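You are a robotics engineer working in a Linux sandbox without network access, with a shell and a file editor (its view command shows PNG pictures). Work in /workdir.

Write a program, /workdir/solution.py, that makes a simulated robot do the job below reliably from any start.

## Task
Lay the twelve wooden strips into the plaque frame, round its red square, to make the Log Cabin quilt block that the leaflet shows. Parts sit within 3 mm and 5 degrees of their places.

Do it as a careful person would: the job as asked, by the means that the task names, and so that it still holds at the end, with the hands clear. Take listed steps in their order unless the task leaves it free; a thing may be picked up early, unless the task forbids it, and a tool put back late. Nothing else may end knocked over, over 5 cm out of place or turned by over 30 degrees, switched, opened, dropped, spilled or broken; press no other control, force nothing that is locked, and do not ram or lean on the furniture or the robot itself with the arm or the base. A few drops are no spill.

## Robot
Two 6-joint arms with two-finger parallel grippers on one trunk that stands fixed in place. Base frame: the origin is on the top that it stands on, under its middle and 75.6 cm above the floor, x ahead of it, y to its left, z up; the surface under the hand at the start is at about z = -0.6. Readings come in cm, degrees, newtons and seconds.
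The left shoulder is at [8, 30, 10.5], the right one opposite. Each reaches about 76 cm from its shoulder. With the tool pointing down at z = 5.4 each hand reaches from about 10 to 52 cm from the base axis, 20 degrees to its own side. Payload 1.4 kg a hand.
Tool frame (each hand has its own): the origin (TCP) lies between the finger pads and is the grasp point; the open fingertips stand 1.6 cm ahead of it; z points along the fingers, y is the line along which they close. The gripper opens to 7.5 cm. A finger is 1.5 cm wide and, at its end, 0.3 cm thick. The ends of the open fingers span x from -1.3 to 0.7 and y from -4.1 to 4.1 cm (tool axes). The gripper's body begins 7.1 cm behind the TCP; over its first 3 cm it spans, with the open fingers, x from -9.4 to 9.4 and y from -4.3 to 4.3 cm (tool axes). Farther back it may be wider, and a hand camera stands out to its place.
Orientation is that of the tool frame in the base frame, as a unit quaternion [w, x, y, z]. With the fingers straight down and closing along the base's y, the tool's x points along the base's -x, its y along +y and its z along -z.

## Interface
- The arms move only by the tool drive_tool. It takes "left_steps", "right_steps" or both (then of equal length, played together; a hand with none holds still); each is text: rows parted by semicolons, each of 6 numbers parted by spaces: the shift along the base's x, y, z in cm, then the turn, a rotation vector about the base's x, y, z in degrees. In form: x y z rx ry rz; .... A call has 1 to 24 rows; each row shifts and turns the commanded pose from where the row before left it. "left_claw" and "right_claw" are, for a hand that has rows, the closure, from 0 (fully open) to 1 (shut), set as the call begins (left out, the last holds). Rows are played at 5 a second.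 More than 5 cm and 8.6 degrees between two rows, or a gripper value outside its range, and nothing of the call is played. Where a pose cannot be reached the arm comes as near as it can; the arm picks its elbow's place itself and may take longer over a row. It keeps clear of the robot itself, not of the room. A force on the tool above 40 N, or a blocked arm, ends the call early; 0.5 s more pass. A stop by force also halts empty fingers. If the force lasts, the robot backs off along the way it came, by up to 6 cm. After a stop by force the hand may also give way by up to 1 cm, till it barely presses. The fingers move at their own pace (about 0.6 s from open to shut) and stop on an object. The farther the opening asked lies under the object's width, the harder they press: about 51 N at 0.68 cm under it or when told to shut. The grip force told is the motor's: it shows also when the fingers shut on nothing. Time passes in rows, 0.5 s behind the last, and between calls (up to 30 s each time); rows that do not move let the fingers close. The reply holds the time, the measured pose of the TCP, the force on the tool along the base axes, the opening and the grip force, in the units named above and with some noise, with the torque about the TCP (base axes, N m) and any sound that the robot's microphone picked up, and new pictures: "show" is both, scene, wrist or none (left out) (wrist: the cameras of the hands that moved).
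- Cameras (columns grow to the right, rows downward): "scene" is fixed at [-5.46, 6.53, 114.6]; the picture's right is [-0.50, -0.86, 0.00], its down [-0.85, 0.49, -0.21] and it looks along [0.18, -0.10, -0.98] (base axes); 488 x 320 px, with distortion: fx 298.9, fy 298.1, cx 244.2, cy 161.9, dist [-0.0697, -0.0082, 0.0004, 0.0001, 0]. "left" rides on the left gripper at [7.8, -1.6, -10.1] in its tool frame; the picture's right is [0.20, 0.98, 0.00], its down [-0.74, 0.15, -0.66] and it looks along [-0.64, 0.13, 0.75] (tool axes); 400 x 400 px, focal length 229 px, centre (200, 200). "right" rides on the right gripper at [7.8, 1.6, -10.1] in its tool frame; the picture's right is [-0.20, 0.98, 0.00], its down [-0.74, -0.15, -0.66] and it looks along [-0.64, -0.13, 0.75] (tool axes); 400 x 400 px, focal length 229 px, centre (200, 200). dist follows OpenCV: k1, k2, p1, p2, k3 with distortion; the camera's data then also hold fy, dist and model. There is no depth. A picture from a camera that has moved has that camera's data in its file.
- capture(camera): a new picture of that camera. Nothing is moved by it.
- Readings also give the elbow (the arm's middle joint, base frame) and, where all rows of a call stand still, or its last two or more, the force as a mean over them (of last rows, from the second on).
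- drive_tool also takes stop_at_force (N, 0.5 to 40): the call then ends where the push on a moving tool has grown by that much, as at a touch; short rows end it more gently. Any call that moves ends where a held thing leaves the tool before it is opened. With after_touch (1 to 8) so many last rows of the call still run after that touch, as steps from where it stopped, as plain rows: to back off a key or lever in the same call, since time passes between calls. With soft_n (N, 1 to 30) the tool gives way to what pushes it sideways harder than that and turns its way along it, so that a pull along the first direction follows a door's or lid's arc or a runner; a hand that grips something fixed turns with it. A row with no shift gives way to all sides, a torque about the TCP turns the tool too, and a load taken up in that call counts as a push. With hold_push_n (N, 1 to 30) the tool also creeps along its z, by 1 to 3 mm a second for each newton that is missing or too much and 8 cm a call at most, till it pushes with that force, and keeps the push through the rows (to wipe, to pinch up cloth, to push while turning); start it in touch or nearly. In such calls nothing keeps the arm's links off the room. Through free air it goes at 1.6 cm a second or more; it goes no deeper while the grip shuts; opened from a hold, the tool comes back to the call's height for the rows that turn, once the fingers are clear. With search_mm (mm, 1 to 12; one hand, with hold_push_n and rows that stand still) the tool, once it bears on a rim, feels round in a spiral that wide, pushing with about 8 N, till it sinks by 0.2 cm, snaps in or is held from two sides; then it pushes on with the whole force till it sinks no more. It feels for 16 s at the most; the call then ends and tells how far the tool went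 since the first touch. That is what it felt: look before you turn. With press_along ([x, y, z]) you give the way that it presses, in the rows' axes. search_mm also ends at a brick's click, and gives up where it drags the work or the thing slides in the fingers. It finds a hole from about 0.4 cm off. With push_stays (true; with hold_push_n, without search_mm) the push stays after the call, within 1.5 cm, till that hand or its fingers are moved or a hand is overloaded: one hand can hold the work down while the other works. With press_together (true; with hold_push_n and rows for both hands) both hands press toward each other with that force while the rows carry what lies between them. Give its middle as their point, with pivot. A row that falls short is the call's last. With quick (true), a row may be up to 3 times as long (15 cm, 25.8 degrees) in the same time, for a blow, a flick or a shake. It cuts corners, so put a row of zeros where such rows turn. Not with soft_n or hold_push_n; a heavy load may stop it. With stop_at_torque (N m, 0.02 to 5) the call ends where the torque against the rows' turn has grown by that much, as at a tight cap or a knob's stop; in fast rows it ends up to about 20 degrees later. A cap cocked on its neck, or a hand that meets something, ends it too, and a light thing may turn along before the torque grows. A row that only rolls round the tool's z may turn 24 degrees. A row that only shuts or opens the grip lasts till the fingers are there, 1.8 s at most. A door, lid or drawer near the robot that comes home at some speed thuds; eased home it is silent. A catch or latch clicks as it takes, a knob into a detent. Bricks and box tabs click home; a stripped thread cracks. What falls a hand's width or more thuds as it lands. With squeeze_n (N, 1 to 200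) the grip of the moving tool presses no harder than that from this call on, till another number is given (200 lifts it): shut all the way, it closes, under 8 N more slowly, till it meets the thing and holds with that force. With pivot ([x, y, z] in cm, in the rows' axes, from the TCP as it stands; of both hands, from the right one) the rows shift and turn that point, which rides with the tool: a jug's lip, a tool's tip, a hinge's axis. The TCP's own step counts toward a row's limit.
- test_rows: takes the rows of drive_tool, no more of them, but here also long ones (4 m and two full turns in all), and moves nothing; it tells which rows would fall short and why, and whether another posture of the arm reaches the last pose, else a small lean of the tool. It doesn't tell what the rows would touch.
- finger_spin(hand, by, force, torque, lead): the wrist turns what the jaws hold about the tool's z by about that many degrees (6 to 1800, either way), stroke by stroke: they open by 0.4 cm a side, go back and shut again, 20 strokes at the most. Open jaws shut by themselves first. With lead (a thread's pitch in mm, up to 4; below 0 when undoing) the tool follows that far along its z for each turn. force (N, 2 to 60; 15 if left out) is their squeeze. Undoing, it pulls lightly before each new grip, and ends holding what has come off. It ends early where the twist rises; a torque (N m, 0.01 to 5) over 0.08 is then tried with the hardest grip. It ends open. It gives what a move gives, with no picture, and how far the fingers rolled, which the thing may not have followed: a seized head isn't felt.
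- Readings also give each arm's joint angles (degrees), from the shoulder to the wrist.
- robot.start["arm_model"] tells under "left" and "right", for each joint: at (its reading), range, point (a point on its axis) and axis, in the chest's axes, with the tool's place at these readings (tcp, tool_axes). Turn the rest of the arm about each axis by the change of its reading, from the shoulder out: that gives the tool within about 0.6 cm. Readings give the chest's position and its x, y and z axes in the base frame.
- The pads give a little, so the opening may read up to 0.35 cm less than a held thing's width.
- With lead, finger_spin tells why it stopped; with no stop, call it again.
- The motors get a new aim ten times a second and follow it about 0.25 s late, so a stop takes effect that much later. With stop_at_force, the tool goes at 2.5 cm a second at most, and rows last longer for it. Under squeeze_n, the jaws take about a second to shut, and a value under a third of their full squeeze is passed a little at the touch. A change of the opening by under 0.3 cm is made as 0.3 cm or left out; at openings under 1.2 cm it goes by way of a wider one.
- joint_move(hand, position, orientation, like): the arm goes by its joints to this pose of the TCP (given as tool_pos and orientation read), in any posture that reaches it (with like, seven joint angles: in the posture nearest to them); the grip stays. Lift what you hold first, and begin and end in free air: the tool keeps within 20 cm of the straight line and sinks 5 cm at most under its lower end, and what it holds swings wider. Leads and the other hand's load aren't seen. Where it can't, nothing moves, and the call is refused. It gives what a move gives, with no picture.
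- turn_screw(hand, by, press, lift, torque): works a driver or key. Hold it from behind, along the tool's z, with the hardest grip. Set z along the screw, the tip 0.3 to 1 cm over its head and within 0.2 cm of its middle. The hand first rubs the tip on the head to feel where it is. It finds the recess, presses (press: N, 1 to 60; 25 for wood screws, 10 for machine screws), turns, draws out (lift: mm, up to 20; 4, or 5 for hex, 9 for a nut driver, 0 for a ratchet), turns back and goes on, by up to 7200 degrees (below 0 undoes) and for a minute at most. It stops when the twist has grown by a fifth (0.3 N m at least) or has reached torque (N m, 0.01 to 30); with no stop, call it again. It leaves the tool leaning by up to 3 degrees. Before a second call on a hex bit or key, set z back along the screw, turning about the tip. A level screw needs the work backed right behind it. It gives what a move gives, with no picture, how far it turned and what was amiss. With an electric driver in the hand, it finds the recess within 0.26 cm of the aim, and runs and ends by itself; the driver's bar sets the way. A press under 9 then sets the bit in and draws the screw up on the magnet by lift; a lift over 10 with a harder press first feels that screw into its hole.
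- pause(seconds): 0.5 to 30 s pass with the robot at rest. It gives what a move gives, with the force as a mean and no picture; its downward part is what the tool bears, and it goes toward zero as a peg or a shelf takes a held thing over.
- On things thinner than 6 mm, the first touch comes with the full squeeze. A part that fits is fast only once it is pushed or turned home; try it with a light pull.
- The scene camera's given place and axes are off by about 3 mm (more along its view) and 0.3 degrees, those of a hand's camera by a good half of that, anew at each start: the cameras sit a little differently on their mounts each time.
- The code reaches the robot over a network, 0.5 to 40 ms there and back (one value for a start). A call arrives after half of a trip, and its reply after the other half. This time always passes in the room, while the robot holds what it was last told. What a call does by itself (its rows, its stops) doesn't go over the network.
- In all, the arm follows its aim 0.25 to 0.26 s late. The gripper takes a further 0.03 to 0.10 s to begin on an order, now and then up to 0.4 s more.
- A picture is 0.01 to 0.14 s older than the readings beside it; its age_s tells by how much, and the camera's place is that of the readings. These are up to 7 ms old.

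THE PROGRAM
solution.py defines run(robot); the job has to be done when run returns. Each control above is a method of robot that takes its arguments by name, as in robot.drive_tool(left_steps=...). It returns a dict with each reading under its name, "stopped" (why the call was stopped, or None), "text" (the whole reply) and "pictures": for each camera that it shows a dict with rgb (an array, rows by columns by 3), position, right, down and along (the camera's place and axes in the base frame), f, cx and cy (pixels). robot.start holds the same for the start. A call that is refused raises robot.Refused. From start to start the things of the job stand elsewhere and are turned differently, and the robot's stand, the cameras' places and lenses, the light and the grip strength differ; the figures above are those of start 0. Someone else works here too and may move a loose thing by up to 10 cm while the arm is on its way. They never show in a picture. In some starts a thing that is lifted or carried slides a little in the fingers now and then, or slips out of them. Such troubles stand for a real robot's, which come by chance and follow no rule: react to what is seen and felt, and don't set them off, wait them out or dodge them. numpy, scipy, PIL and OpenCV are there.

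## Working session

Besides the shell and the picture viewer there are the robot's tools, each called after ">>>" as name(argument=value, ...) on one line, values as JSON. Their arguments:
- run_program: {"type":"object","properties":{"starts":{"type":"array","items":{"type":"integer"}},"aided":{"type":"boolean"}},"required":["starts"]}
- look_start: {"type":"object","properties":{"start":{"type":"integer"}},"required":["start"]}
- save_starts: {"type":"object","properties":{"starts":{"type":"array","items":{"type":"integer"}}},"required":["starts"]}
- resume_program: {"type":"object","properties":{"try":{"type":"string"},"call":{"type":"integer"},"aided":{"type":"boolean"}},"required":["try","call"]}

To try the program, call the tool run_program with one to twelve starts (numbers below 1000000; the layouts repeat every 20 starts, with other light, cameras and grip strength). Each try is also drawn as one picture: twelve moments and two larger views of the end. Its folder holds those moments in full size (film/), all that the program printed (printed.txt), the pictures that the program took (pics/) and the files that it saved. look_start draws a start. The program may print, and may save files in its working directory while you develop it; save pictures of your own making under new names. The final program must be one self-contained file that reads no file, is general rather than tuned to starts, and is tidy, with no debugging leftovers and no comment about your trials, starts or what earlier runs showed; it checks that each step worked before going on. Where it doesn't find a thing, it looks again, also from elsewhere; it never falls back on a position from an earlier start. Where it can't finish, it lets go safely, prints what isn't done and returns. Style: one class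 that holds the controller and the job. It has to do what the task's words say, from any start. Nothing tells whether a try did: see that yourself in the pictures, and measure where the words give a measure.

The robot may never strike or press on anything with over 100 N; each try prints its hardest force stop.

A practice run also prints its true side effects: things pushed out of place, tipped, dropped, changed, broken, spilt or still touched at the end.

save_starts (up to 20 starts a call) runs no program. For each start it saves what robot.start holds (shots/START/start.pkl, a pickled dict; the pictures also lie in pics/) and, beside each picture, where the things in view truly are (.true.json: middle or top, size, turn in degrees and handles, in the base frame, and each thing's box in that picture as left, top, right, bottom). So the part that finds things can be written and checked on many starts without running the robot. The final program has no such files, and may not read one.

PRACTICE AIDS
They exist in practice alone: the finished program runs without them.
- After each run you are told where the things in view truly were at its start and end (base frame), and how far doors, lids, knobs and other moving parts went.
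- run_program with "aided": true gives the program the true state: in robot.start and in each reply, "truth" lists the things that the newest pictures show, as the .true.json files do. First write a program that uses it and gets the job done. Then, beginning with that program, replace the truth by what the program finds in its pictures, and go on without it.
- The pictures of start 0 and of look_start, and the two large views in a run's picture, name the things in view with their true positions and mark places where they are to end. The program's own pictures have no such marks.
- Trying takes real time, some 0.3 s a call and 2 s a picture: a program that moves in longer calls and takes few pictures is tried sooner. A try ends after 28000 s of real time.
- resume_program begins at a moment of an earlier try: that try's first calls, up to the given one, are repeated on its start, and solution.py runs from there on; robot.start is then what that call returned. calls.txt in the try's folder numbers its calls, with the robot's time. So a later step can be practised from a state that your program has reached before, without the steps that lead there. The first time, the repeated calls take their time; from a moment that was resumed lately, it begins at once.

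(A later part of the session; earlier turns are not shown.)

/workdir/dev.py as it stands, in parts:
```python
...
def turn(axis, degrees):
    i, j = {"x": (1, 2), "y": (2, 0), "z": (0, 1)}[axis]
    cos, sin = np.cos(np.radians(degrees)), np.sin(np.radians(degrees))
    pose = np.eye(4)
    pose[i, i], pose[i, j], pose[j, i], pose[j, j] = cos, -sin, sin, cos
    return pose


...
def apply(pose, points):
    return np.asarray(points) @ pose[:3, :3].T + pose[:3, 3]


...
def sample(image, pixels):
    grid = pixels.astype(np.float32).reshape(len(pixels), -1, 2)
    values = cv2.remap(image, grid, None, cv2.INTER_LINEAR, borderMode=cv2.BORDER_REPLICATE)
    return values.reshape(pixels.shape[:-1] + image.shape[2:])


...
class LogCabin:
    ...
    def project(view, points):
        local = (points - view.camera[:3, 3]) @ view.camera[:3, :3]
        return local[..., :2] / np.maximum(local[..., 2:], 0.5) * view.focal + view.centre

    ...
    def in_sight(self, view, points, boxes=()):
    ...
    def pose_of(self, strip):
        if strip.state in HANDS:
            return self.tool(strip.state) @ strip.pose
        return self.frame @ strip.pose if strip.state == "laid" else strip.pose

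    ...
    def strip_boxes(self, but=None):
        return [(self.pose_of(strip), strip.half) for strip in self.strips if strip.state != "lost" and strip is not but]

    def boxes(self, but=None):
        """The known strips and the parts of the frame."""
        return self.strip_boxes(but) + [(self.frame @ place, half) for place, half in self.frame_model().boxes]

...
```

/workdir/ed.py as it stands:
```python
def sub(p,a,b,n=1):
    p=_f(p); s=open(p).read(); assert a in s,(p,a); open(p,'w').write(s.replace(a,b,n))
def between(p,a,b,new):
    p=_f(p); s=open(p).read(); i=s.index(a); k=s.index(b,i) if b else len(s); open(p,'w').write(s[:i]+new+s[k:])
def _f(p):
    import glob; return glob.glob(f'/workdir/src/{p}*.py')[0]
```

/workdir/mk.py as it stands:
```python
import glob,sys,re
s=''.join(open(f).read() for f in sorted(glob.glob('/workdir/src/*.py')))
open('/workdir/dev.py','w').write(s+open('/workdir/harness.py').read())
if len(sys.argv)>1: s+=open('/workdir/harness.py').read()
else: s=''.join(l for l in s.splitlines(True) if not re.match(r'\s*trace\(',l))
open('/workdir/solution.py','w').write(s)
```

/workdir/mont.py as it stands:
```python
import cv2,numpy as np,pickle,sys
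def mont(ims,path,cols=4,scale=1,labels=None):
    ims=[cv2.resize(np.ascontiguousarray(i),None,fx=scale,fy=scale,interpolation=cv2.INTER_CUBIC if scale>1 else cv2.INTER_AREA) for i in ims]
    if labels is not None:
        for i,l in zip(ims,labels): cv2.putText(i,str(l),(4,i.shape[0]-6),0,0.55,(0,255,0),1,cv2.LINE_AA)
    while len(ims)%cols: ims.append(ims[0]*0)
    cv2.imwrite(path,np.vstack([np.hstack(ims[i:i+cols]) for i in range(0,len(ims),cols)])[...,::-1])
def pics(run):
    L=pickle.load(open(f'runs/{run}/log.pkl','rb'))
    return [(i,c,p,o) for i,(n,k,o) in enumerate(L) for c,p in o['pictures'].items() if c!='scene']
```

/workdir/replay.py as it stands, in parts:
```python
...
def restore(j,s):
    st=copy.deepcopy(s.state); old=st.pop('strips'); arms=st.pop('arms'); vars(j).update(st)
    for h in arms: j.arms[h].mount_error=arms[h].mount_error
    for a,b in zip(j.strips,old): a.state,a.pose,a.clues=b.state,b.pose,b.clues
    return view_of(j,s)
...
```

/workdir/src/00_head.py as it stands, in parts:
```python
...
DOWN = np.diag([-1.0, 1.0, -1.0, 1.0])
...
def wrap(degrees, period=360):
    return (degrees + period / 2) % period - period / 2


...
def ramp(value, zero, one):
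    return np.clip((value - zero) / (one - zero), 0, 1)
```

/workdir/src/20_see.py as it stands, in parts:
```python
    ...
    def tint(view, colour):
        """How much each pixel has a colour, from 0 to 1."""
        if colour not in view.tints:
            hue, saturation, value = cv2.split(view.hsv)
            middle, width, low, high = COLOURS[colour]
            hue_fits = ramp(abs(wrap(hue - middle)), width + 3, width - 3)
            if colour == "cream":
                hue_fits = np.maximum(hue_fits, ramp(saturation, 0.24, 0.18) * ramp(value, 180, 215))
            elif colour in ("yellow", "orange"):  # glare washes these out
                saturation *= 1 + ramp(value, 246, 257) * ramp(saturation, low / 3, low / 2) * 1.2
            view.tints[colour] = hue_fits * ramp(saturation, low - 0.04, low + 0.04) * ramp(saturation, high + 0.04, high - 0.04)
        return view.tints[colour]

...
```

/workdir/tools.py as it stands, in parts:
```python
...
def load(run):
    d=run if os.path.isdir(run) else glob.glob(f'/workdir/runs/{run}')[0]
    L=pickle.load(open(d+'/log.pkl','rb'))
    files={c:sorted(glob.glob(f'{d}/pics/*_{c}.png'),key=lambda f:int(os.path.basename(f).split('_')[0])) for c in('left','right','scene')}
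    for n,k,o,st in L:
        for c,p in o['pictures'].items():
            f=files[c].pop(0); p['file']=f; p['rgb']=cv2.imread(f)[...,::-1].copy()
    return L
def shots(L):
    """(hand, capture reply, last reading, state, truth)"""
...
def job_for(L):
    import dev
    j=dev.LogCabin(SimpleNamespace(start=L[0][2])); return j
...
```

View /tmp/m.png

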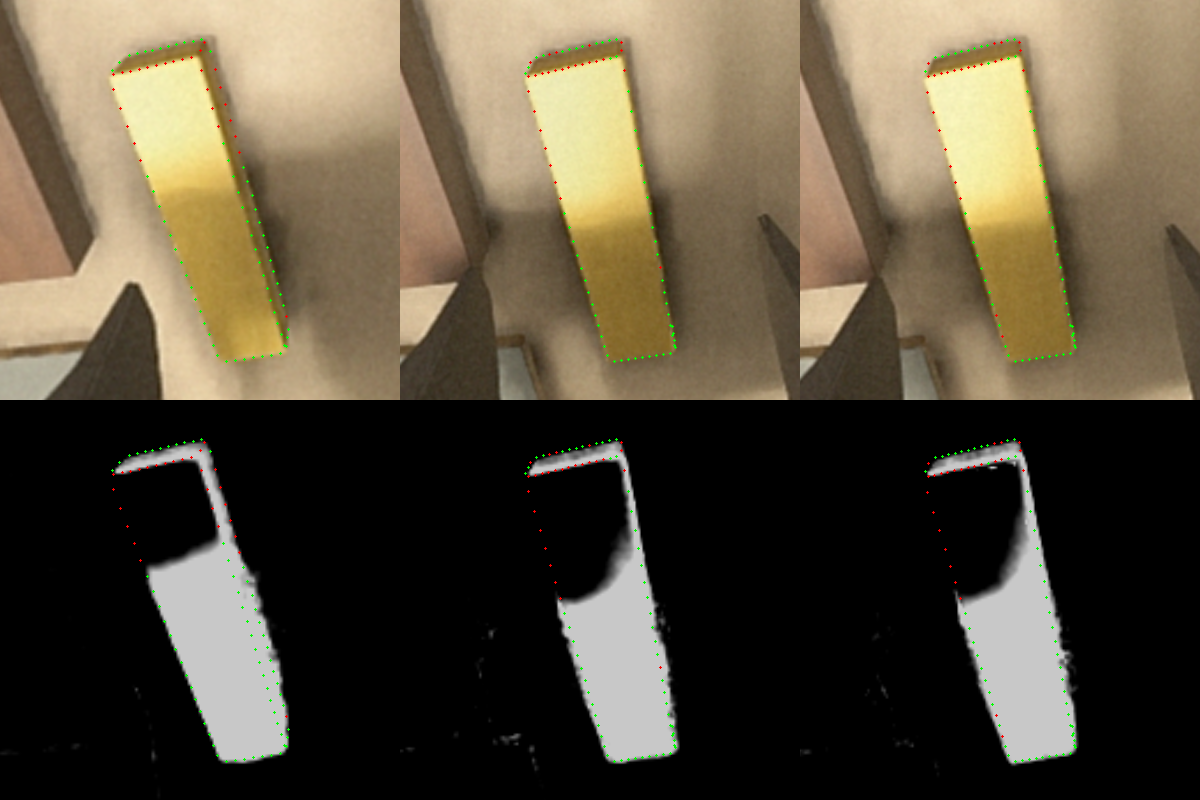

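```bash
cd /workdir && export OMP_NUM_THREADS=1 OPENBLAS_NUM_THREADS=1 && cat > /tmp/a.py <<'E'
import sys; sys.path.insert(0,'/workdir')
from tools import *
import dev
from replay import restore
L=load('011_start11'); S=shots(L); j=job_for(L); ims=[]
for i in (85,86):
    v=restore(j,S[i]); s=[x for x in j.strips if x.name=='long yellow'][0]
    P=dev.apply(s.pose,np.linspace((-4.5,0,0),(4.5,0,0),10))+(0,0,.85)
    u=j.project(v,P)
    print(np.c_[dev.sample(v.smooth,u),dev.sample(v.hsv,u)])
# white level per run
for d in sorted(glob.glob('runs/01[01]_*')):
    out=[]
    for c in('right','left'):
        fs=sorted(glob.glob(f'{d}/pics/*_{c}.png'))
        m=np.array([cv2.GaussianBlur(cv2.imread(f),(0,0),2).reshape(-1,3).max(0)[::-1] for f in fs[::3]])
        out.append(np.percentile(m,[30,90],axis=0).ravel())
    print(d,*out)
E
python3 /tmp/a.py
```

```text
[[236.63 222.87 144.65  55.25   0.33 233.02]
 [239.57 233.3  160.    60.84   0.28 237.25]
 [239.83 228.7  142.03  57.19   0.36 236.63]
 [227.31 187.53  83.16  45.79   0.59 222.4 ]
 [165.66 129.44  49.78  44.37   0.64 159.9 ]
 [154.82 119.46  44.95  43.71   0.65 149.7 ]
 [150.06 115.96  43.78  43.78   0.64 145.22]
 [148.23 113.48  41.36  43.46   0.66 143.5 ]
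 [164.15 127.91  45.25  44.83   0.66 158.48]
 [189.62 150.99  59.16  45.53   0.63 182.45]]
[[235.2  229.39 160.79  62.36   0.26 233.18]
 [233.4  225.9  149.94  60.83   0.29 229.69]
 [234.43 221.94 136.49  56.93   0.36 229.95]
 [233.01 203.72 104.11  49.11   0.5  228.31]
 [158.69 123.82  46.49  44.59   0.64 152.74]
 [122.28  92.41  34.43  42.56   0.65 118.62]
 [114.65  86.8   30.82  43.07   0.66 111.46]
 [112.26  85.18  28.23  43.71   0.68 109.22]
 [111.48  82.6   27.89  42.13   0.68 108.49]
 [109.02  82.2   29.24  42.79   0.66 106.18]]
runs/010_start1 [232.4 232.6 221.2 250.6 254.  247.2] [255.  252.8 230.6 255.  255.  249. ]
runs/010_start11 [243.  231.3 216.3 255.  252.  244. ] [255.  253.1 238.  255.  255.  254.3]
runs/010_start18 [247.  241.  232.  255.  255.  246.6] [245.9 246.6 229.5 255.  255.  253.6]
runs/010_start3 [238.8 233.6 214.  254.  254.  241.6] [247.5 240.  218.5 254.5 253.  232. ]
runs/010_start4 [225.4 216.  195.  243.2 242.6 239.4] [250. 254. 254. 255. 255. 255.]
runs/010_start5 [236.2 231.2 201.2 254.8 255.  240.4] [252.8 241.8 207.4 255.  254.4 222. ]
runs/010_start6 [255.  253.3 218.1 255.  255.  255. ] [248.  247.  244.6 255.  255.  255. ]
runs/010_start8 [255. 255. 244. 255. 255. 255.] [255.  253.8 222.  255.  255.  249.4]
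runs/011_start1 [235.2 234.2 220.2 253.2 254.  245. ] [255.  254.  234.3 255.  255.  250.5]
runs/011_start11 [242.  235.  225.  255.  252.  242.2] [255.  253.2 242.8 255.  255.  254.2]
runs/011_start12 [227.3 229.  219.9 251.  252.8 247. ] [235.6 244.2 241.8 246.4 253.4 253.4]
runs/011_start13 [249.  247.3 235.  255.  255.  255. ] [255.  255.  241.1 255.  255.  253.3]
runs/011_start17 [248.  232.8 214.  255.  255.  252.8] [220.7 212.8 196.5 246.6 240.7 220.5]
runs/011_start19 [255. 255. 249. 255. 255. 255.] [255.  250.5 246.5 255.  255.  255. ]
runs/011_start4 [226.2 231.2 222.6 248.8 254.  245. ] [252.6 255.  254.  255.  255.  255. ]
runs/011_start6 [255. 255. 254. 255. 255. 255.] [247.7 248.4 251.4 255.  255.  255. ]
```

```bash
cd /workdir && export OMP_NUM_THREADS=1 OPENBLAS_NUM_THREADS=1 && cat worst.py; time python3 replay.py '011_*' track,held,laid
```

```text
from tools import *
R=pickle.load(open('rep.pkl','rb')); sel=[]
for k in sys.argv[1].split(','):
    seen=set(); n=0
    for x in sorted([x for x in R if x['kind']==k],key=lambda x:x['merit']):
        if (x['run'],x['name']) in seen or n>=int(sys.argv[2]): continue
        seen.add((x['run'],x['name'])); sel.append(x); n+=1
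mont([x['im'] for x in sel],'v/a.png',6,1,['%s/%d %s %.2f t%s'%(x['run'].replace('_start',':'),x['i'],x['kind'],x['merit'],x['tt']) for x in sel])
track 233 fail 1 merit [0.49 0.65 0.7  0.73 0.78 0.84] |e| p50/90/100 [0.09 0.09 0.09 0.41 0.25 0.24] [0.38 0.33 0.4  2.23 1.45 0.65] [3.08 4.79 1.83 7.86 6.89 4.32]
[('011_start1', 93, 'short blue', 9, 0), ('011_start1', 94, 'short blue', 9, 0), ('011_start6', 115, 'long orange', 7, 2)]
held 400 fail 0 merit [0.44 0.53 0.57 0.64 0.73 0.8 ] |e| p50/90/100 [0.02 0.01 0.04 0.51 0.3  0.09] [0.08 0.02 0.14 1.66 1.04 0.24] [0.22 0.05 0.48 4.34 3.07 0.47]
 vs first [0.02 0.01 0.06 0.59 0.34 0.1 ] [0.06 0.02 0.15 2.09 1.24 0.33] [0.13 0.03 0.23 3.02 3.07 0.57]
laid 220 fail 1 merit [0.19 0.48 0.74 0.79 0.87 0.91] |e| p50/90/100 [0.06 0.06 0.02 0.03 0.01 0.26] [0.22 0.11 0.04 0.08 0.03 1.1 ] [0.55 0.53 0.46 1.49 1.66 6.4 ]
real	0m27.041s
user	0m50.844s
sys	0m0.928s
```

```bash
cd /workdir && export OMP_NUM_THREADS=1 OPENBLAS_NUM_THREADS=1 && python3 worst.py track,held,laid 6
```

```text
(no output)
```

View /workdir/v/a.png

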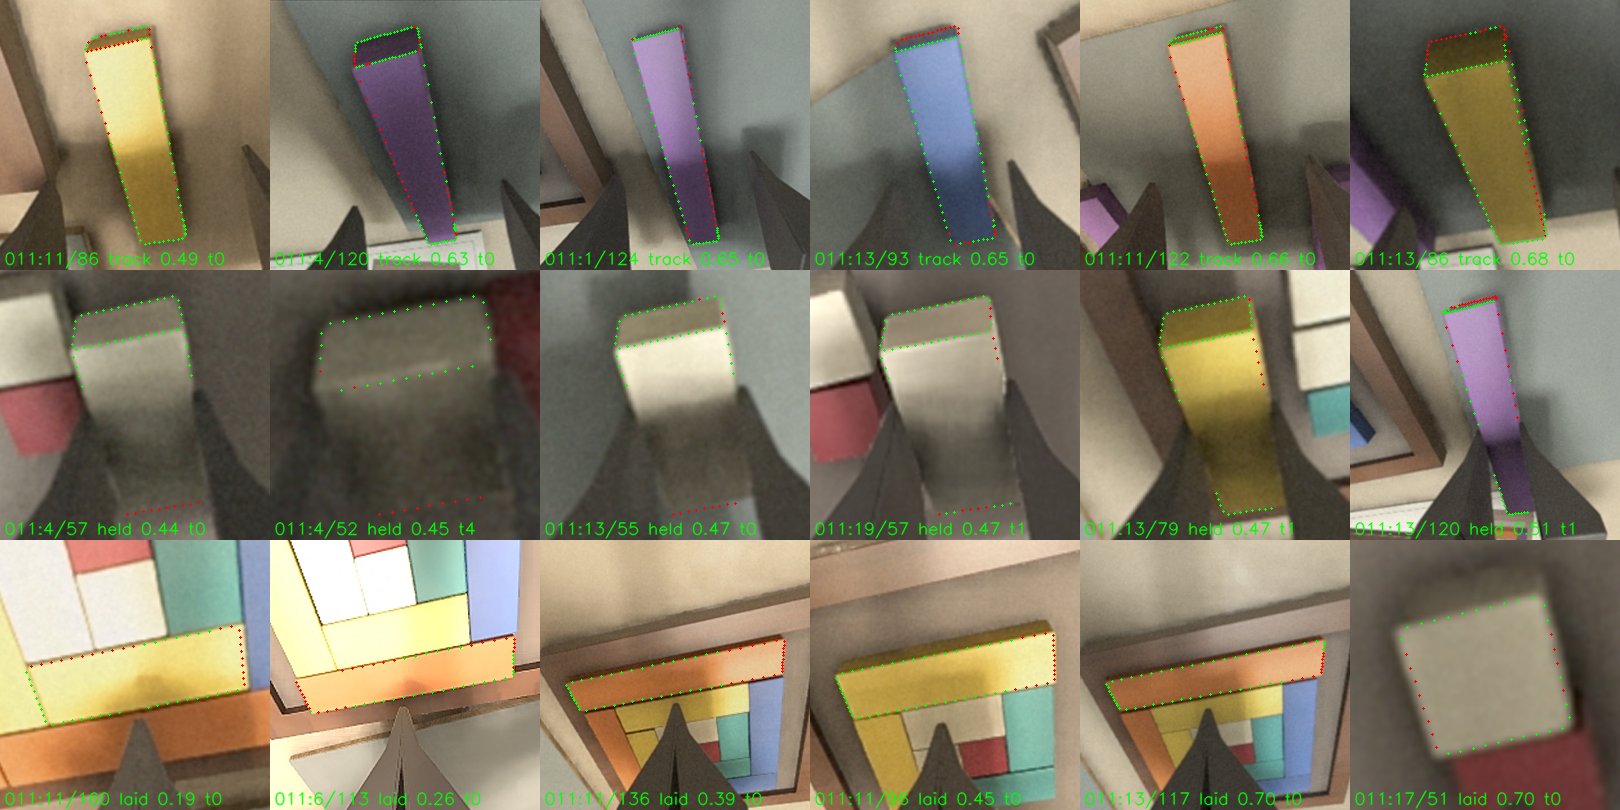

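```bash
cd /workdir && export OMP_NUM_THREADS=1 OPENBLAS_NUM_THREADS=1 && cat > col.py <<'E'
from tools import *
import dev
from replay import restore
from multiprocessing import Pool
def one(d):
    dev.trace=lambda *a:None
    L=load(d); S=shots(L); j=job_for(L); R={}
    rng=np.random.default_rng(0)
    for i in range(50,len(S)):
        v=restore(j,S[i])
        for s in j.strips:
            if s.state!='laid' : continue
            P=dev.apply(j.pose_of(s),rng.uniform(-1,1,(6,3))*(s.half[0]-.9,.3,0)+(0,0,.85))
            P=P[j.in_sight(v,P,j.strip_boxes(but=s))&(np.linalg.norm(P-v.camera[:3,3],axis=1)<25)]
            if len(P): R.setdefault(s.colour,[]).append(dev.sample(v.hsv,j.project(v,P)))
        a=rng.uniform(-9,9,6); P=dev.apply(j.frame@dev.turn('z',90*rng.integers(4)),np.c_[a,0*a+9.5,0*a+2.4]); P=P[j.in_sight(v,P,j.strip_boxes())&(np.linalg.norm(P-v.camera[:3,3],axis=1)<25)]
        if len(P): R.setdefault('frame',[]).append(dev.sample(v.hsv,j.project(v,P)))
        P=dev.apply(j.frame,np.c_[0*a+13,a,0*a]); P=P[j.in_sight(v,P,j.boxes())&(np.linalg.norm(P-v.camera[:3,3],axis=1)<30)]
        if len(P): R.setdefault('table',[]).append(dev.sample(v.hsv,j.project(v,P)))
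    return R
if __name__=='__main__':
    RR=Pool(2).map(one,sorted(glob.glob('runs/01[01]_*')+glob.glob('runs/009_*')))
    D={k:np.vstack([x for R in RR for x in R.get(k,[])]) for k in RR[0]}
    pickle.dump(D,open('col.pkl','wb'))
E
python3 col.py && cat > /tmp/a.py <<'E'
import sys; sys.path.insert(0,'/workdir')
from tools import *
D=pickle.load(open('/workdir/col.pkl','rb')); ims=[]
for ax in (1,0):
  for k in('yellow','orange','cream','frame','table'):
    im=np.full((320,320,3),255,np.uint8); d=D[k]
    for g in range(0,300,50): cv2.line(im,(g,0),(g,320),(200,200,255),1)
    for g in range(0,10): cv2.line(im,(0,319-g*40),(320,319-g*40),(200,200,255),1)
    y=d[:,1]*400 if ax else d[:,0]*4
    im[(319-y).clip(0,319).astype(int),d[:,2].clip(0,319).astype(int)]=0
    cv2.putText(im,k+(' sat' if ax else ' hue'),(5,15),0,.5,(255,0,0),1); ims.append(im)
mont(ims,'/tmp/m.png',5)
E
python3 /tmp/a.py
```

```text
[[236.63 222.87 144.65  55.25   0.33 233.02]
 [239.57 233.3  160.    60.84   0.28 237.25]
 [239.83 228.7  142.03  57.19   0.36 236.63]
 [227.31 187.53  83.16  45.79   0.59 222.4 ]
 [165.66 129.44  49.78  44.37   0.64 159.9 ]
 [154.82 119.46  44.95  43.71   0.65 149.7 ]
 [150.06 115.96  43.78  43.78   0.64 145.22]
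 [148.23 113.48  41.36  43.46   0.66 143.5 ]
 [164.15 127.91  45.25  44.83   0.66 158.48]
 [189.62 150.99  59.16  45.53   0.63 182.45]]
[[235.2  229.39 160.79  62.36   0.26 233.18]
 [233.4  225.9  149.94  60.83   0.29 229.69]
 [234.43 221.94 136.49  56.93   0.36 229.95]
 [233.01 203.72 104.11  49.11   0.5  228.31]
 [158.69 123.82  46.49  44.59   0.64 152.74]
 [122.28  92.41  34.43  42.56   0.65 118.62]
 [114.65  86.8   30.82  43.07   0.66 111.46]
 [112.26  85.18  28.23  43.71   0.68 109.22]
 [111.48  82.6   27.89  42.13   0.68 108.49]
 [109.02  82.2   29.24  42.79   0.66 106.18]]
runs/010_start1 [232.4 232.6 221.2 250.6 254.  247.2] [255.  252.8 230.6 255.  255.  249. ]
runs/010_start11 [243.  231.3 216.3 255.  252.  244. ] [255.  253.1 238.  255.  255.  254.3]
runs/010_start18 [247.  241.  232.  255.  255.  246.6] [245.9 246.6 229.5 255.  255.  253.6]
runs/010_start3 [238.8 233.6 214.  254.  254.  241.6] [247.5 240.  218.5 254.5 253.  232. ]
runs/010_start4 [225.4 216.  195.  243.2 242.6 239.4] [250. 254. 254. 255. 255. 255.]
runs/010_start5 [236.2 231.2 201.2 254.8 255.  240.4] [252.8 241.8 207.4 255.  254.4 222. ]
runs/010_start6 [255.  253.3 218.1 255.  255.  255. ] [248.  247.  244.6 255.  255.  255. ]
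runs/010_start8 [255. 255. 244. 255. 255. 255.] [255.  253.8 222.  255.  255.  249.4]
runs/011_start1 [235.2 234.2 220.2 253.2 254.  245. ] [255.  254.  234.3 255.  255.  250.5]
runs/011_start11 [242.  235.  225.  255.  252.  242.2] [255.  253.2 242.8 255.  255.  254.2]
runs/011_start12 [227.3 229.  219.9 251.  252.8 247. ] [235.6 244.2 241.8 246.4 253.4 253.4]
runs/011_start13 [249.  247.3 235.  255.  255.  255. ] [255.  255.  241.1 255.  255.  253.3]
runs/011_start17 [248.  232.8 214.  255.  255.  252.8] [220.7 212.8 196.5 246.6 240.7 220.5]
runs/011_start19 [255. 255. 249. 255. 255. 255.] [255.  250.5 246.5 255.  255.  255. ]
runs/011_start4 [226.2 231.2 222.6 248.8 254.  245. ] [252.6 255.  254.  255.  255.  255. ]
runs/011_start6 [255. 255. 254. 255. 255. 255.] [247.7 248.4 251.4 255.  255.  255. ]multiprocessing.pool.RemoteTraceback: 
"""
Traceback (most recent call last):
  File "/workdir/col.py", line 7, in one
    L=load(d); S=shots(L); j=job_for(L); R={}
  File "/workdir/tools.py", line 7, in load
    L=pickle.load(open(d+'/log.pkl','rb'))
                  ~~~~^^^^^^^^^^^^^^^^^^^
FileNotFoundError: [Errno 2] No such file or directory: 'runs/009_start11/log.pkl'
"""

The above exception was the direct cause of the following exception:

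Traceback (most recent call last):
  File "/workdir/col.py", line 22, in <module>
    RR=Pool(2).map(one,sorted(glob.glob('runs/01[01]_*')+glob.glob('runs/009_*')))
FileNotFoundError: [Errno 2] No such file or directory: 'runs/009_start11/log.pkl'
```

View /tmp/m.png

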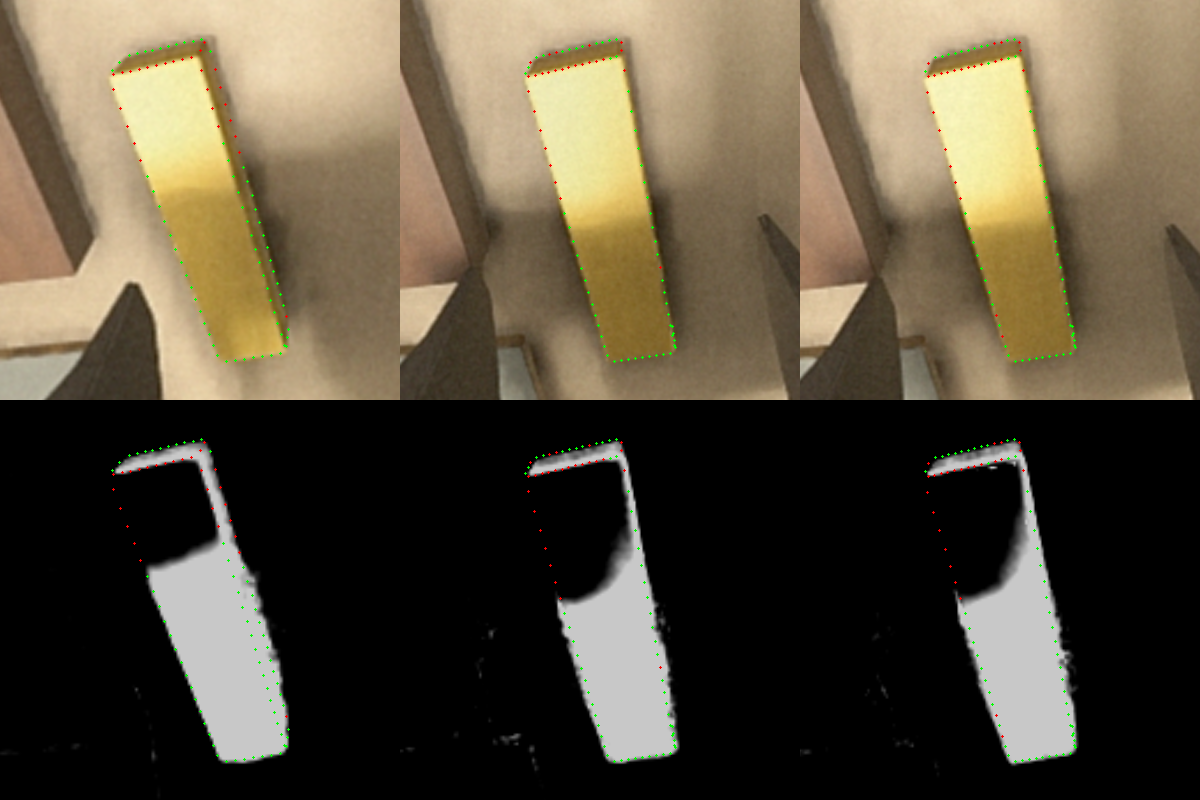

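```bash
cd /workdir && export OMP_NUM_THREADS=1 OPENBLAS_NUM_THREADS=1 && ls runs/*/log.pkl | tr '\n' ' '; df -h . | tail -1; sed -i "s#+glob.glob('runs/009_\*')##" col.py && python3 col.py; cat > colp.py <<'E'
import sys; sys.path.insert(0,'/workdir')
from tools import *
D=pickle.load(open('/workdir/col.pkl','rb')); ims=[]
for ax in (1,0):
  for k in('yellow','orange','cream','frame','table'):
    im=np.full((320,320,3),255,np.uint8); d=D[k]
    for g in range(0,300,50): cv2.line(im,(g,0),(g,320),(200,200,255),1)
    for g in range(0,10): cv2.line(im,(0,319-g*40),(320,319-g*40),(200,200,255),1)
    y=d[:,1]*400 if ax else d[:,0]*4
    im[(319-y).clip(0,319).astype(int),d[:,2].clip(0,319).astype(int)]=0
    cv2.putText(im,k+(' sat' if ax else ' hue'),(5,15),0,.5,(255,0,0),1); ims.append(im)
mont(ims,'/tmp/m.png',5)
E
python3 colp.py
```

```text
runs/003_start1/log.pkl runs/004_start14/log.pkl runs/004_start19/log.pkl runs/004_start2/log.pkl runs/004_start5/log.pkl runs/005_start0/log.pkl runs/005_start10/log.pkl runs/005_start14/log.pkl runs/005_start15/log.pkl runs/005_start17/log.pkl runs/005_start22/log.pkl runs/005_start26/log.pkl runs/005_start29/log.pkl runs/005_start36/log.pkl runs/005_start39/log.pkl runs/005_start5/log.pkl runs/005_start8/log.pkl runs/006_start0/log.pkl runs/006_start10/log.pkl runs/006_start5/log.pkl runs/007_start0/log.pkl runs/007_start10/log.pkl runs/007_start14/log.pkl runs/007_start15/log.pkl runs/007_start2/log.pkl runs/007_start5/log.pkl runs/008_start11/log.pkl runs/008_start14/log.pkl runs/008_start15/log.pkl runs/008_start16/log.pkl runs/008_start18/log.pkl runs/008_start5/log.pkl runs/008_start7/log.pkl runs/008_start9/log.pkl runs/010_start1/log.pkl runs/010_start11/log.pkl runs/010_start18/log.pkl runs/010_start3/log.pkl runs/010_start4/log.pkl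 runs/010_start5/log.pkl runs/010_start6/log.pkl runs/010_start8/log.pkl runs/011_start1/log.pkl runs/011_start11/log.pkl runs/011_start12/log.pkl runs/011_start13/log.pkl runs/011_start17/log.pkl runs/011_start19/log.pkl runs/011_start4/log.pkl runs/011_start6/log.pkl /dev/vda        252G  3.6G   78G   5% /Traceback (most recent call last):
  File "/workdir/colp.py", line 6, in <module>
    im=np.full((320,320,3),255,np.uint8); d=D[k]
                                            ~^^^
KeyError: 'orange'
```

View /tmp/m.png

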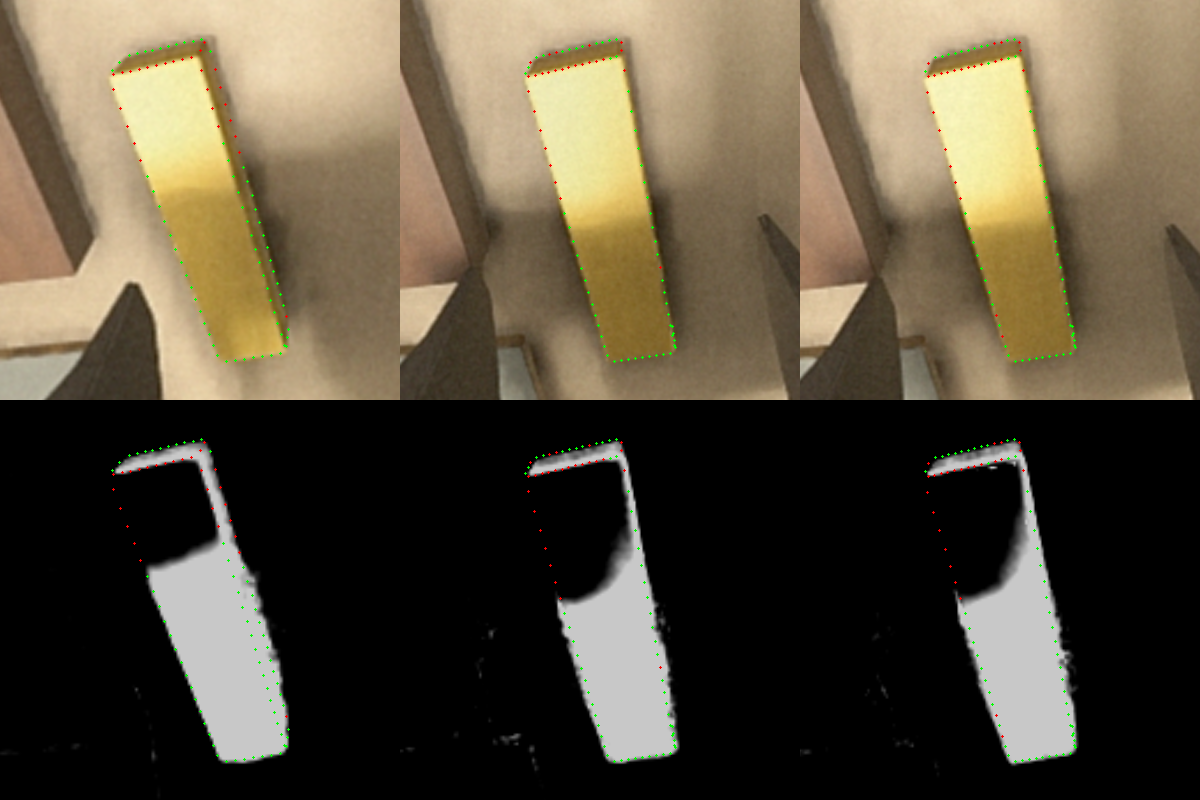

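```bash
cd /workdir && export OMP_NUM_THREADS=1 OPENBLAS_NUM_THREADS=1 && rm /tmp/m.png; sed -i "s#for k in RR\[0\]#for k in RR[-1]#" col.py && python3 col.py && python3 colp.py && echo ok
```

```text
ok
```

View /tmp/m.png

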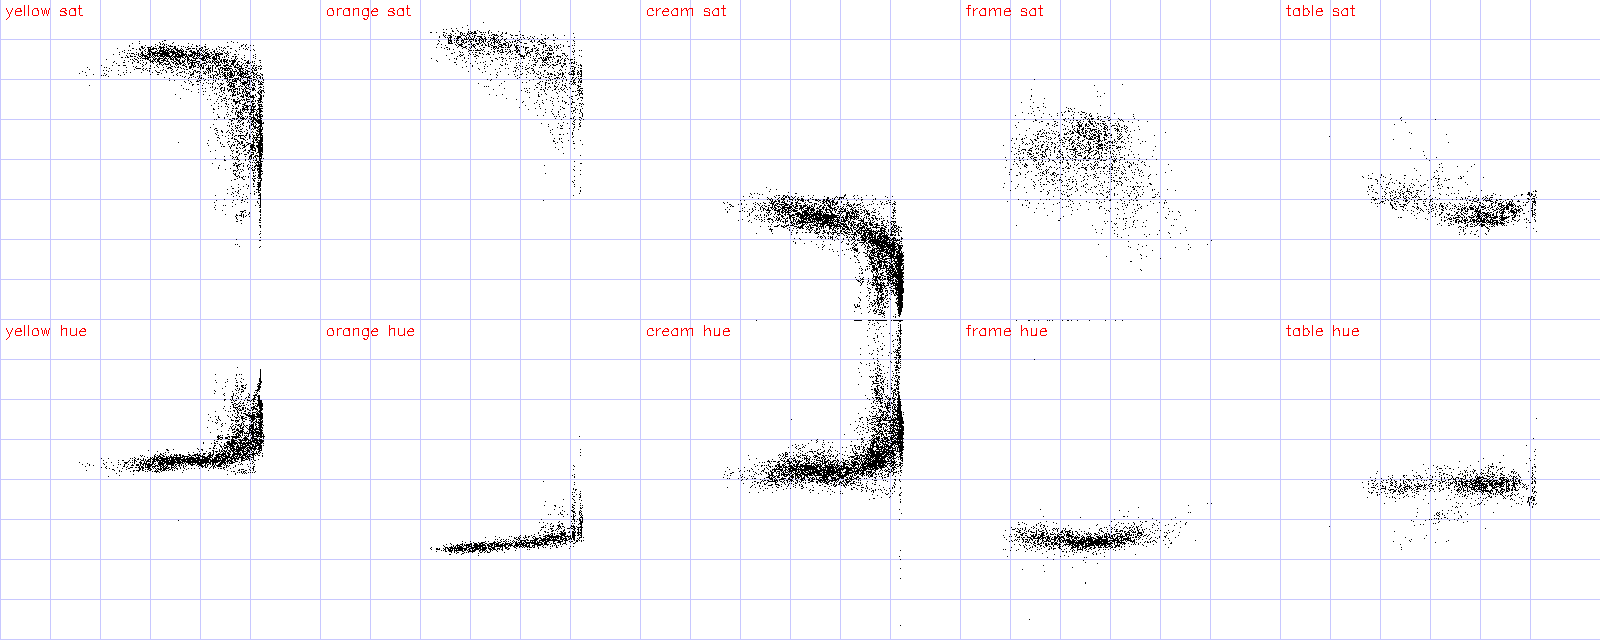

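```bash
cd /workdir && export OMP_NUM_THREADS=1 OPENBLAS_NUM_THREADS=1 && cat > conf.py <<'E'
from tools import *; import dev
D=pickle.load(open('/workdir/col.pkl','rb'))
for c in('yellow','orange','cream','teal','blue','purple'):
    print(c.ljust(7),' '.join('%s %.3f'%(k,dev.LogCabin.tint(SimpleNamespace(hsv=d[None].copy(),tints={}),c).mean()) for k,d in D.items()))
E
python3 conf.py; python3 - <<'E'
from ed import *
between('20','''            hue_fits = ramp(abs(wrap(hue - middle))''','''        return view.tints[colour]''','''            if colour in WASHED_OUT:
                glare = ramp(value, 190, 215)
                hue = hue - 35 * glare * np.maximum(0, 0.55 - saturation)
                low = low + glare * (WASHED_OUT[colour] - low)
            fits = ramp(abs(wrap(hue - middle)), width + 3, width - 3)
            if colour == "cream":
                fits = np.maximum(fits, ramp(saturation, 0.24, 0.18) * ramp(value, 180, 215))
            view.tints[colour] = fits * ramp(saturation - low, -0.04, 0.04) * ramp(saturation - high, 0.04, -0.04)
''')
sub('00','''}

DOWN''','''}
WASHED_OUT = {"yellow": 0.2, "orange": 0.35}  # the least saturation under glare, which also raises the hue

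DOWN''')
E
python3 mk.py dbg; grep -n -A16 "def tint" src/20_see.py;  python3 conf.py
```

```text
yellow  frame 0.000 cream 0.009 table 0.021 teal 0.000 yellow 0.945 blue 0.000 orange 0.011 purple 0.000
orange  frame 0.032 cream 0.000 table 0.012 teal 0.000 yellow 0.000 blue 0.000 orange 0.952 purple 0.000
cream   frame 0.011 cream 1.000 table 0.970 teal 0.000 yellow 0.078 blue 0.000 orange 0.015 purple 0.002
teal    frame 0.000 cream 0.000 table 0.000 teal 0.999 yellow 0.000 blue 0.000 orange 0.000 purple 0.000
blue    frame 0.000 cream 0.000 table 0.000 teal 0.000 yellow 0.000 blue 0.999 orange 0.000 purple 0.000
purple  frame 0.004 cream 0.000 table 0.000 teal 0.000 yellow 0.000 blue 0.000 orange 0.000 purple 1.000
150:    def tint(view, colour):
151-        """How much each pixel has a colour, from 0 to 1."""
152-        if colour not in view.tints:
153-            hue, saturation, value = cv2.split(view.hsv)
154-            middle, width, low, high = COLOURS[colour]
155-            if colour in WASHED_OUT:
156-                glare = ramp(value, 190, 215)
157-                hue = hue - 35 * glare * np.maximum(0, 0.55 - saturation)
158-                low = low + glare * (WASHED_OUT[colour] - low)
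159-            fits = ramp(abs(wrap(hue - middle)), width + 3, width - 3)
160-            if colour == "cream":
161-                fits = np.maximum(fits, ramp(saturation, 0.24, 0.18) * ramp(value, 180, 215))
162-            view.tints[colour] = fits * ramp(saturation - low, -0.04, 0.04) * ramp(saturation - high, 0.04, -0.04)
163-        return view.tints[colour]
164-
165-    def blobs(self, view, mask, least=25):
166-        """The outlines of a mask's patches, largest first."""
yellow  frame 0.000 cream 0.007 table 0.001 teal 0.000 yellow 0.998 blue 0.000 orange 0.002 purple 0.000
orange  frame 0.033 cream 0.000 table 0.001 teal 0.000 yellow 0.000 blue 0.000 orange 0.992 purple 0.000
cream   frame 0.011 cream 1.000 table 0.970 teal 0.000 yellow 0.078 blue 0.000 orange 0.015 purple 0.002
teal    frame 0.000 cream 0.000 table 0.000 teal 0.999 yellow 0.000 blue 0.000 orange 0.000 purple 0.000
blue    frame 0.000 cream 0.000 table 0.000 teal 0.000 yellow 0.000 blue 0.999 orange 0.000 purple 0.000
purple  frame 0.004 cream 0.000 table 0.000 teal 0.000 yellow 0.000 blue 0.000 orange 0.000 purple 1.000
```

```bash
cd /workdir && export OMP_NUM_THREADS=1 OPENBLAS_NUM_THREADS=1 && python3 replay.py '011_*' track,held,laid; cat sv.py; time python3 sv.py 010 2>&1 | tail -30
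```

```text
track 233 fail 0 merit [0.63 0.7  0.72 0.74 0.79 0.84] |e| p50/90/100 [0.09 0.09 0.09 0.41 0.25 0.25] [0.38 0.33 0.4  2.23 1.45 0.65] [3.08 4.79 1.83 7.86 6.89 4.32]
[('011_start1', 93, 'short blue', 9, 0), ('011_start1', 94, 'short blue', 9, 0), ('011_start6', 115, 'long orange', 7, 2)]
held 400 fail 0 merit [0.44 0.51 0.57 0.64 0.73 0.8 ] |e| p50/90/100 [0.02 0.01 0.04 0.52 0.3  0.09] [0.08 0.02 0.14 1.66 1.04 0.24] [0.22 0.05 0.48 4.34 3.07 0.47]
 vs first [0.02 0.01 0.06 0.6  0.33 0.09] [0.06 0.02 0.15 2.09 1.25 0.33] [0.13 0.03 0.23 2.93 3.07 0.59]
laid 220 fail 0 merit [0.64 0.74 0.78 0.81 0.88 0.93] |e| p50/90/100 [0.06 0.06 0.02 0.04 0.01 0.26] [0.22 0.11 0.04 0.08 0.03 1.1 ] [0.55 0.53 0.46 1.49 1.66 6.4 ]
from tools import *; import dev,re; from dev import *; from replay import restore
from multiprocessing import Pool
def runs(first='007'): return list({d.split('_')[1]:d for d in sorted(glob.glob('runs/*')) if d[5:8]>=first and d[5:8]!='009' and os.path.exists(d+'/log.pkl')}.values())
def one(d):
    cv2.setNumThreads(1); dev.trace=lambda *a:None; L=load(d); S=shots(L); j=job_for(L); R=[]
    last=int(re.search(r'p(\d+)\] survey',open(d+'/trace.txt').read())[1])
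    for i in range(10,last+1):
        v=restore(j,S[i])
        for f in j.sightings(v,j.strips):
            t=S[i].truth.get(f.strip.name+' strip')
            if t and f.merit>.3: R.append(dict(run=d[5:],i=i,name=f.strip.name,merit=f.merit,good=norm(f.pose[:2,3]-t['centre'][:2])<1.8,err=f.pose[:3,3]-t['centre'],im=show_fit(j,v,f,220,1.2)[:220] if f.merit>.5 else None))
    return R
if __name__=='__main__':
    D=runs(*sys.argv[1:]); R=sum(Pool(2).map(one,D),[]); pickle.dump(R,open('sv.pkl','wb'))
    for n,*_ in BLOCK:
        best=[max([0]+[r['merit'] for r in R if r['run']==d[5:] and r['name']==n and r['good']]) for d in D]
        print(n.ljust(13),'best true',np.percentile(best,[0,10,25,50]),'false',np.array(sorted([r['merit'] for r in R if r['name']==n and not r['good']])[::-1][:4]))
short cream   best true [0.83 0.94 0.95 0.97] false [0.98 0.77 0.7  0.7 ]
long cream    best true [0.9  0.92 0.95 0.97] false [0.92 0.91 0.81 0.67]
short teal    best true [0.75 0.83 0.87 0.9 ] false [0.67 0.46 0.46 0.46]
long teal     best true [0.81 0.85 0.9  0.92] false [0.85 0.42]
short yellow  best true [0.88 0.91 0.91 0.94] false [0.93 0.4  0.37]
long yellow   best true [0.92 0.93 0.94 0.95] false [0.47 0.45]
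short blue    best true [0.71 0.76 0.84 0.92] false [0.48 0.48 0.47 0.46]
long blue     best true [0.85 0.9  0.91 0.95] false [0.47 0.31]
short orange  best true [0.91 0.93 0.94 0.95] false [0.96 0.49 0.48 0.48]
long orange   best true [0.77 0.85 0.91 0.95] false [0.91 0.48 0.47]
short purple  best true [0.85 0.86 0.89 0.92] false [0.94 0.89 0.48 0.47]
long purple   best true [0.87 0.89 0.89 0.91] false [0.76 0.49 0.48 0.47]
real	1m14.003s
user	2m11.838s
sys	0m0.560s
```

```bash
cd /workdir && cat > /tmp/a.py <<'E'
import sys; sys.path.insert(0,'/workdir')
from tools import *
R=pickle.load(open('/workdir/sv.pkl','rb'))
F=sorted([r for r in R if not r['good'] and r['merit']>.6],key=lambda r:-r['merit'])[:21]
for r in F: print(r['run'],r['i'],r['name'],round(r['merit'],2),r['err'])
mont([r['im'] for r in F],'/tmp/m.png',7)
E
python3 /tmp/a.py
```

```text
011_start6 33 short cream 0.98 [  0.37 -52.01   0.2 ]
010_start8 15 short orange 0.96 [-1.32 -1.57 -0.54]
010_start8 14 short purple 0.94 [-0.94 -1.84 -0.77]
010_start8 20 short yellow 0.93 [-1.56 -1.01  0.4 ]
011_start4 37 long cream 0.92 [-1.58 -1.    0.55]
010_start8 19 long orange 0.91 [-1.66 -1.21  0.01]
011_start4 37 long cream 0.91 [-1.57 -0.99  0.53]
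011_start12 17 short purple 0.89 [-3.73 11.99  0.27]
010_start8 21 long teal 0.85 [-1.84 -1.08  0.4 ]
010_start8 21 long cream 0.81 [-1.94 -1.3   0.36]
011_start13 42 short cream 0.77 [  0.33 -44.06   0.1 ]
011_start6 21 long purple 0.76 [-14.66 -14.52  -0.44]
011_start1 43 short cream 0.7 [ -3.18 -41.32  -0.07]
010_start8 16 short cream 0.7 [ 24.02 -37.28  -0.76]
011_start6 29 short cream 0.68 [-27.15 -91.5   -0.63]
011_start11 43 long cream 0.67 [-7.17  3.44  0.73]
011_start1 43 short teal 0.67 [ -1.82 -59.     0.2 ]
011_start6 16 short cream 0.65 [12.47 20.56 -0.4 ]
011_start12 15 short cream 0.65 [ 6.88 33.65 -0.79]
011_start12 39 short cream 0.64 [-48.77 -44.23  -1.27]
011_start13 16 short cream 0.63 [ 6.01 30.5  -0.68]
```

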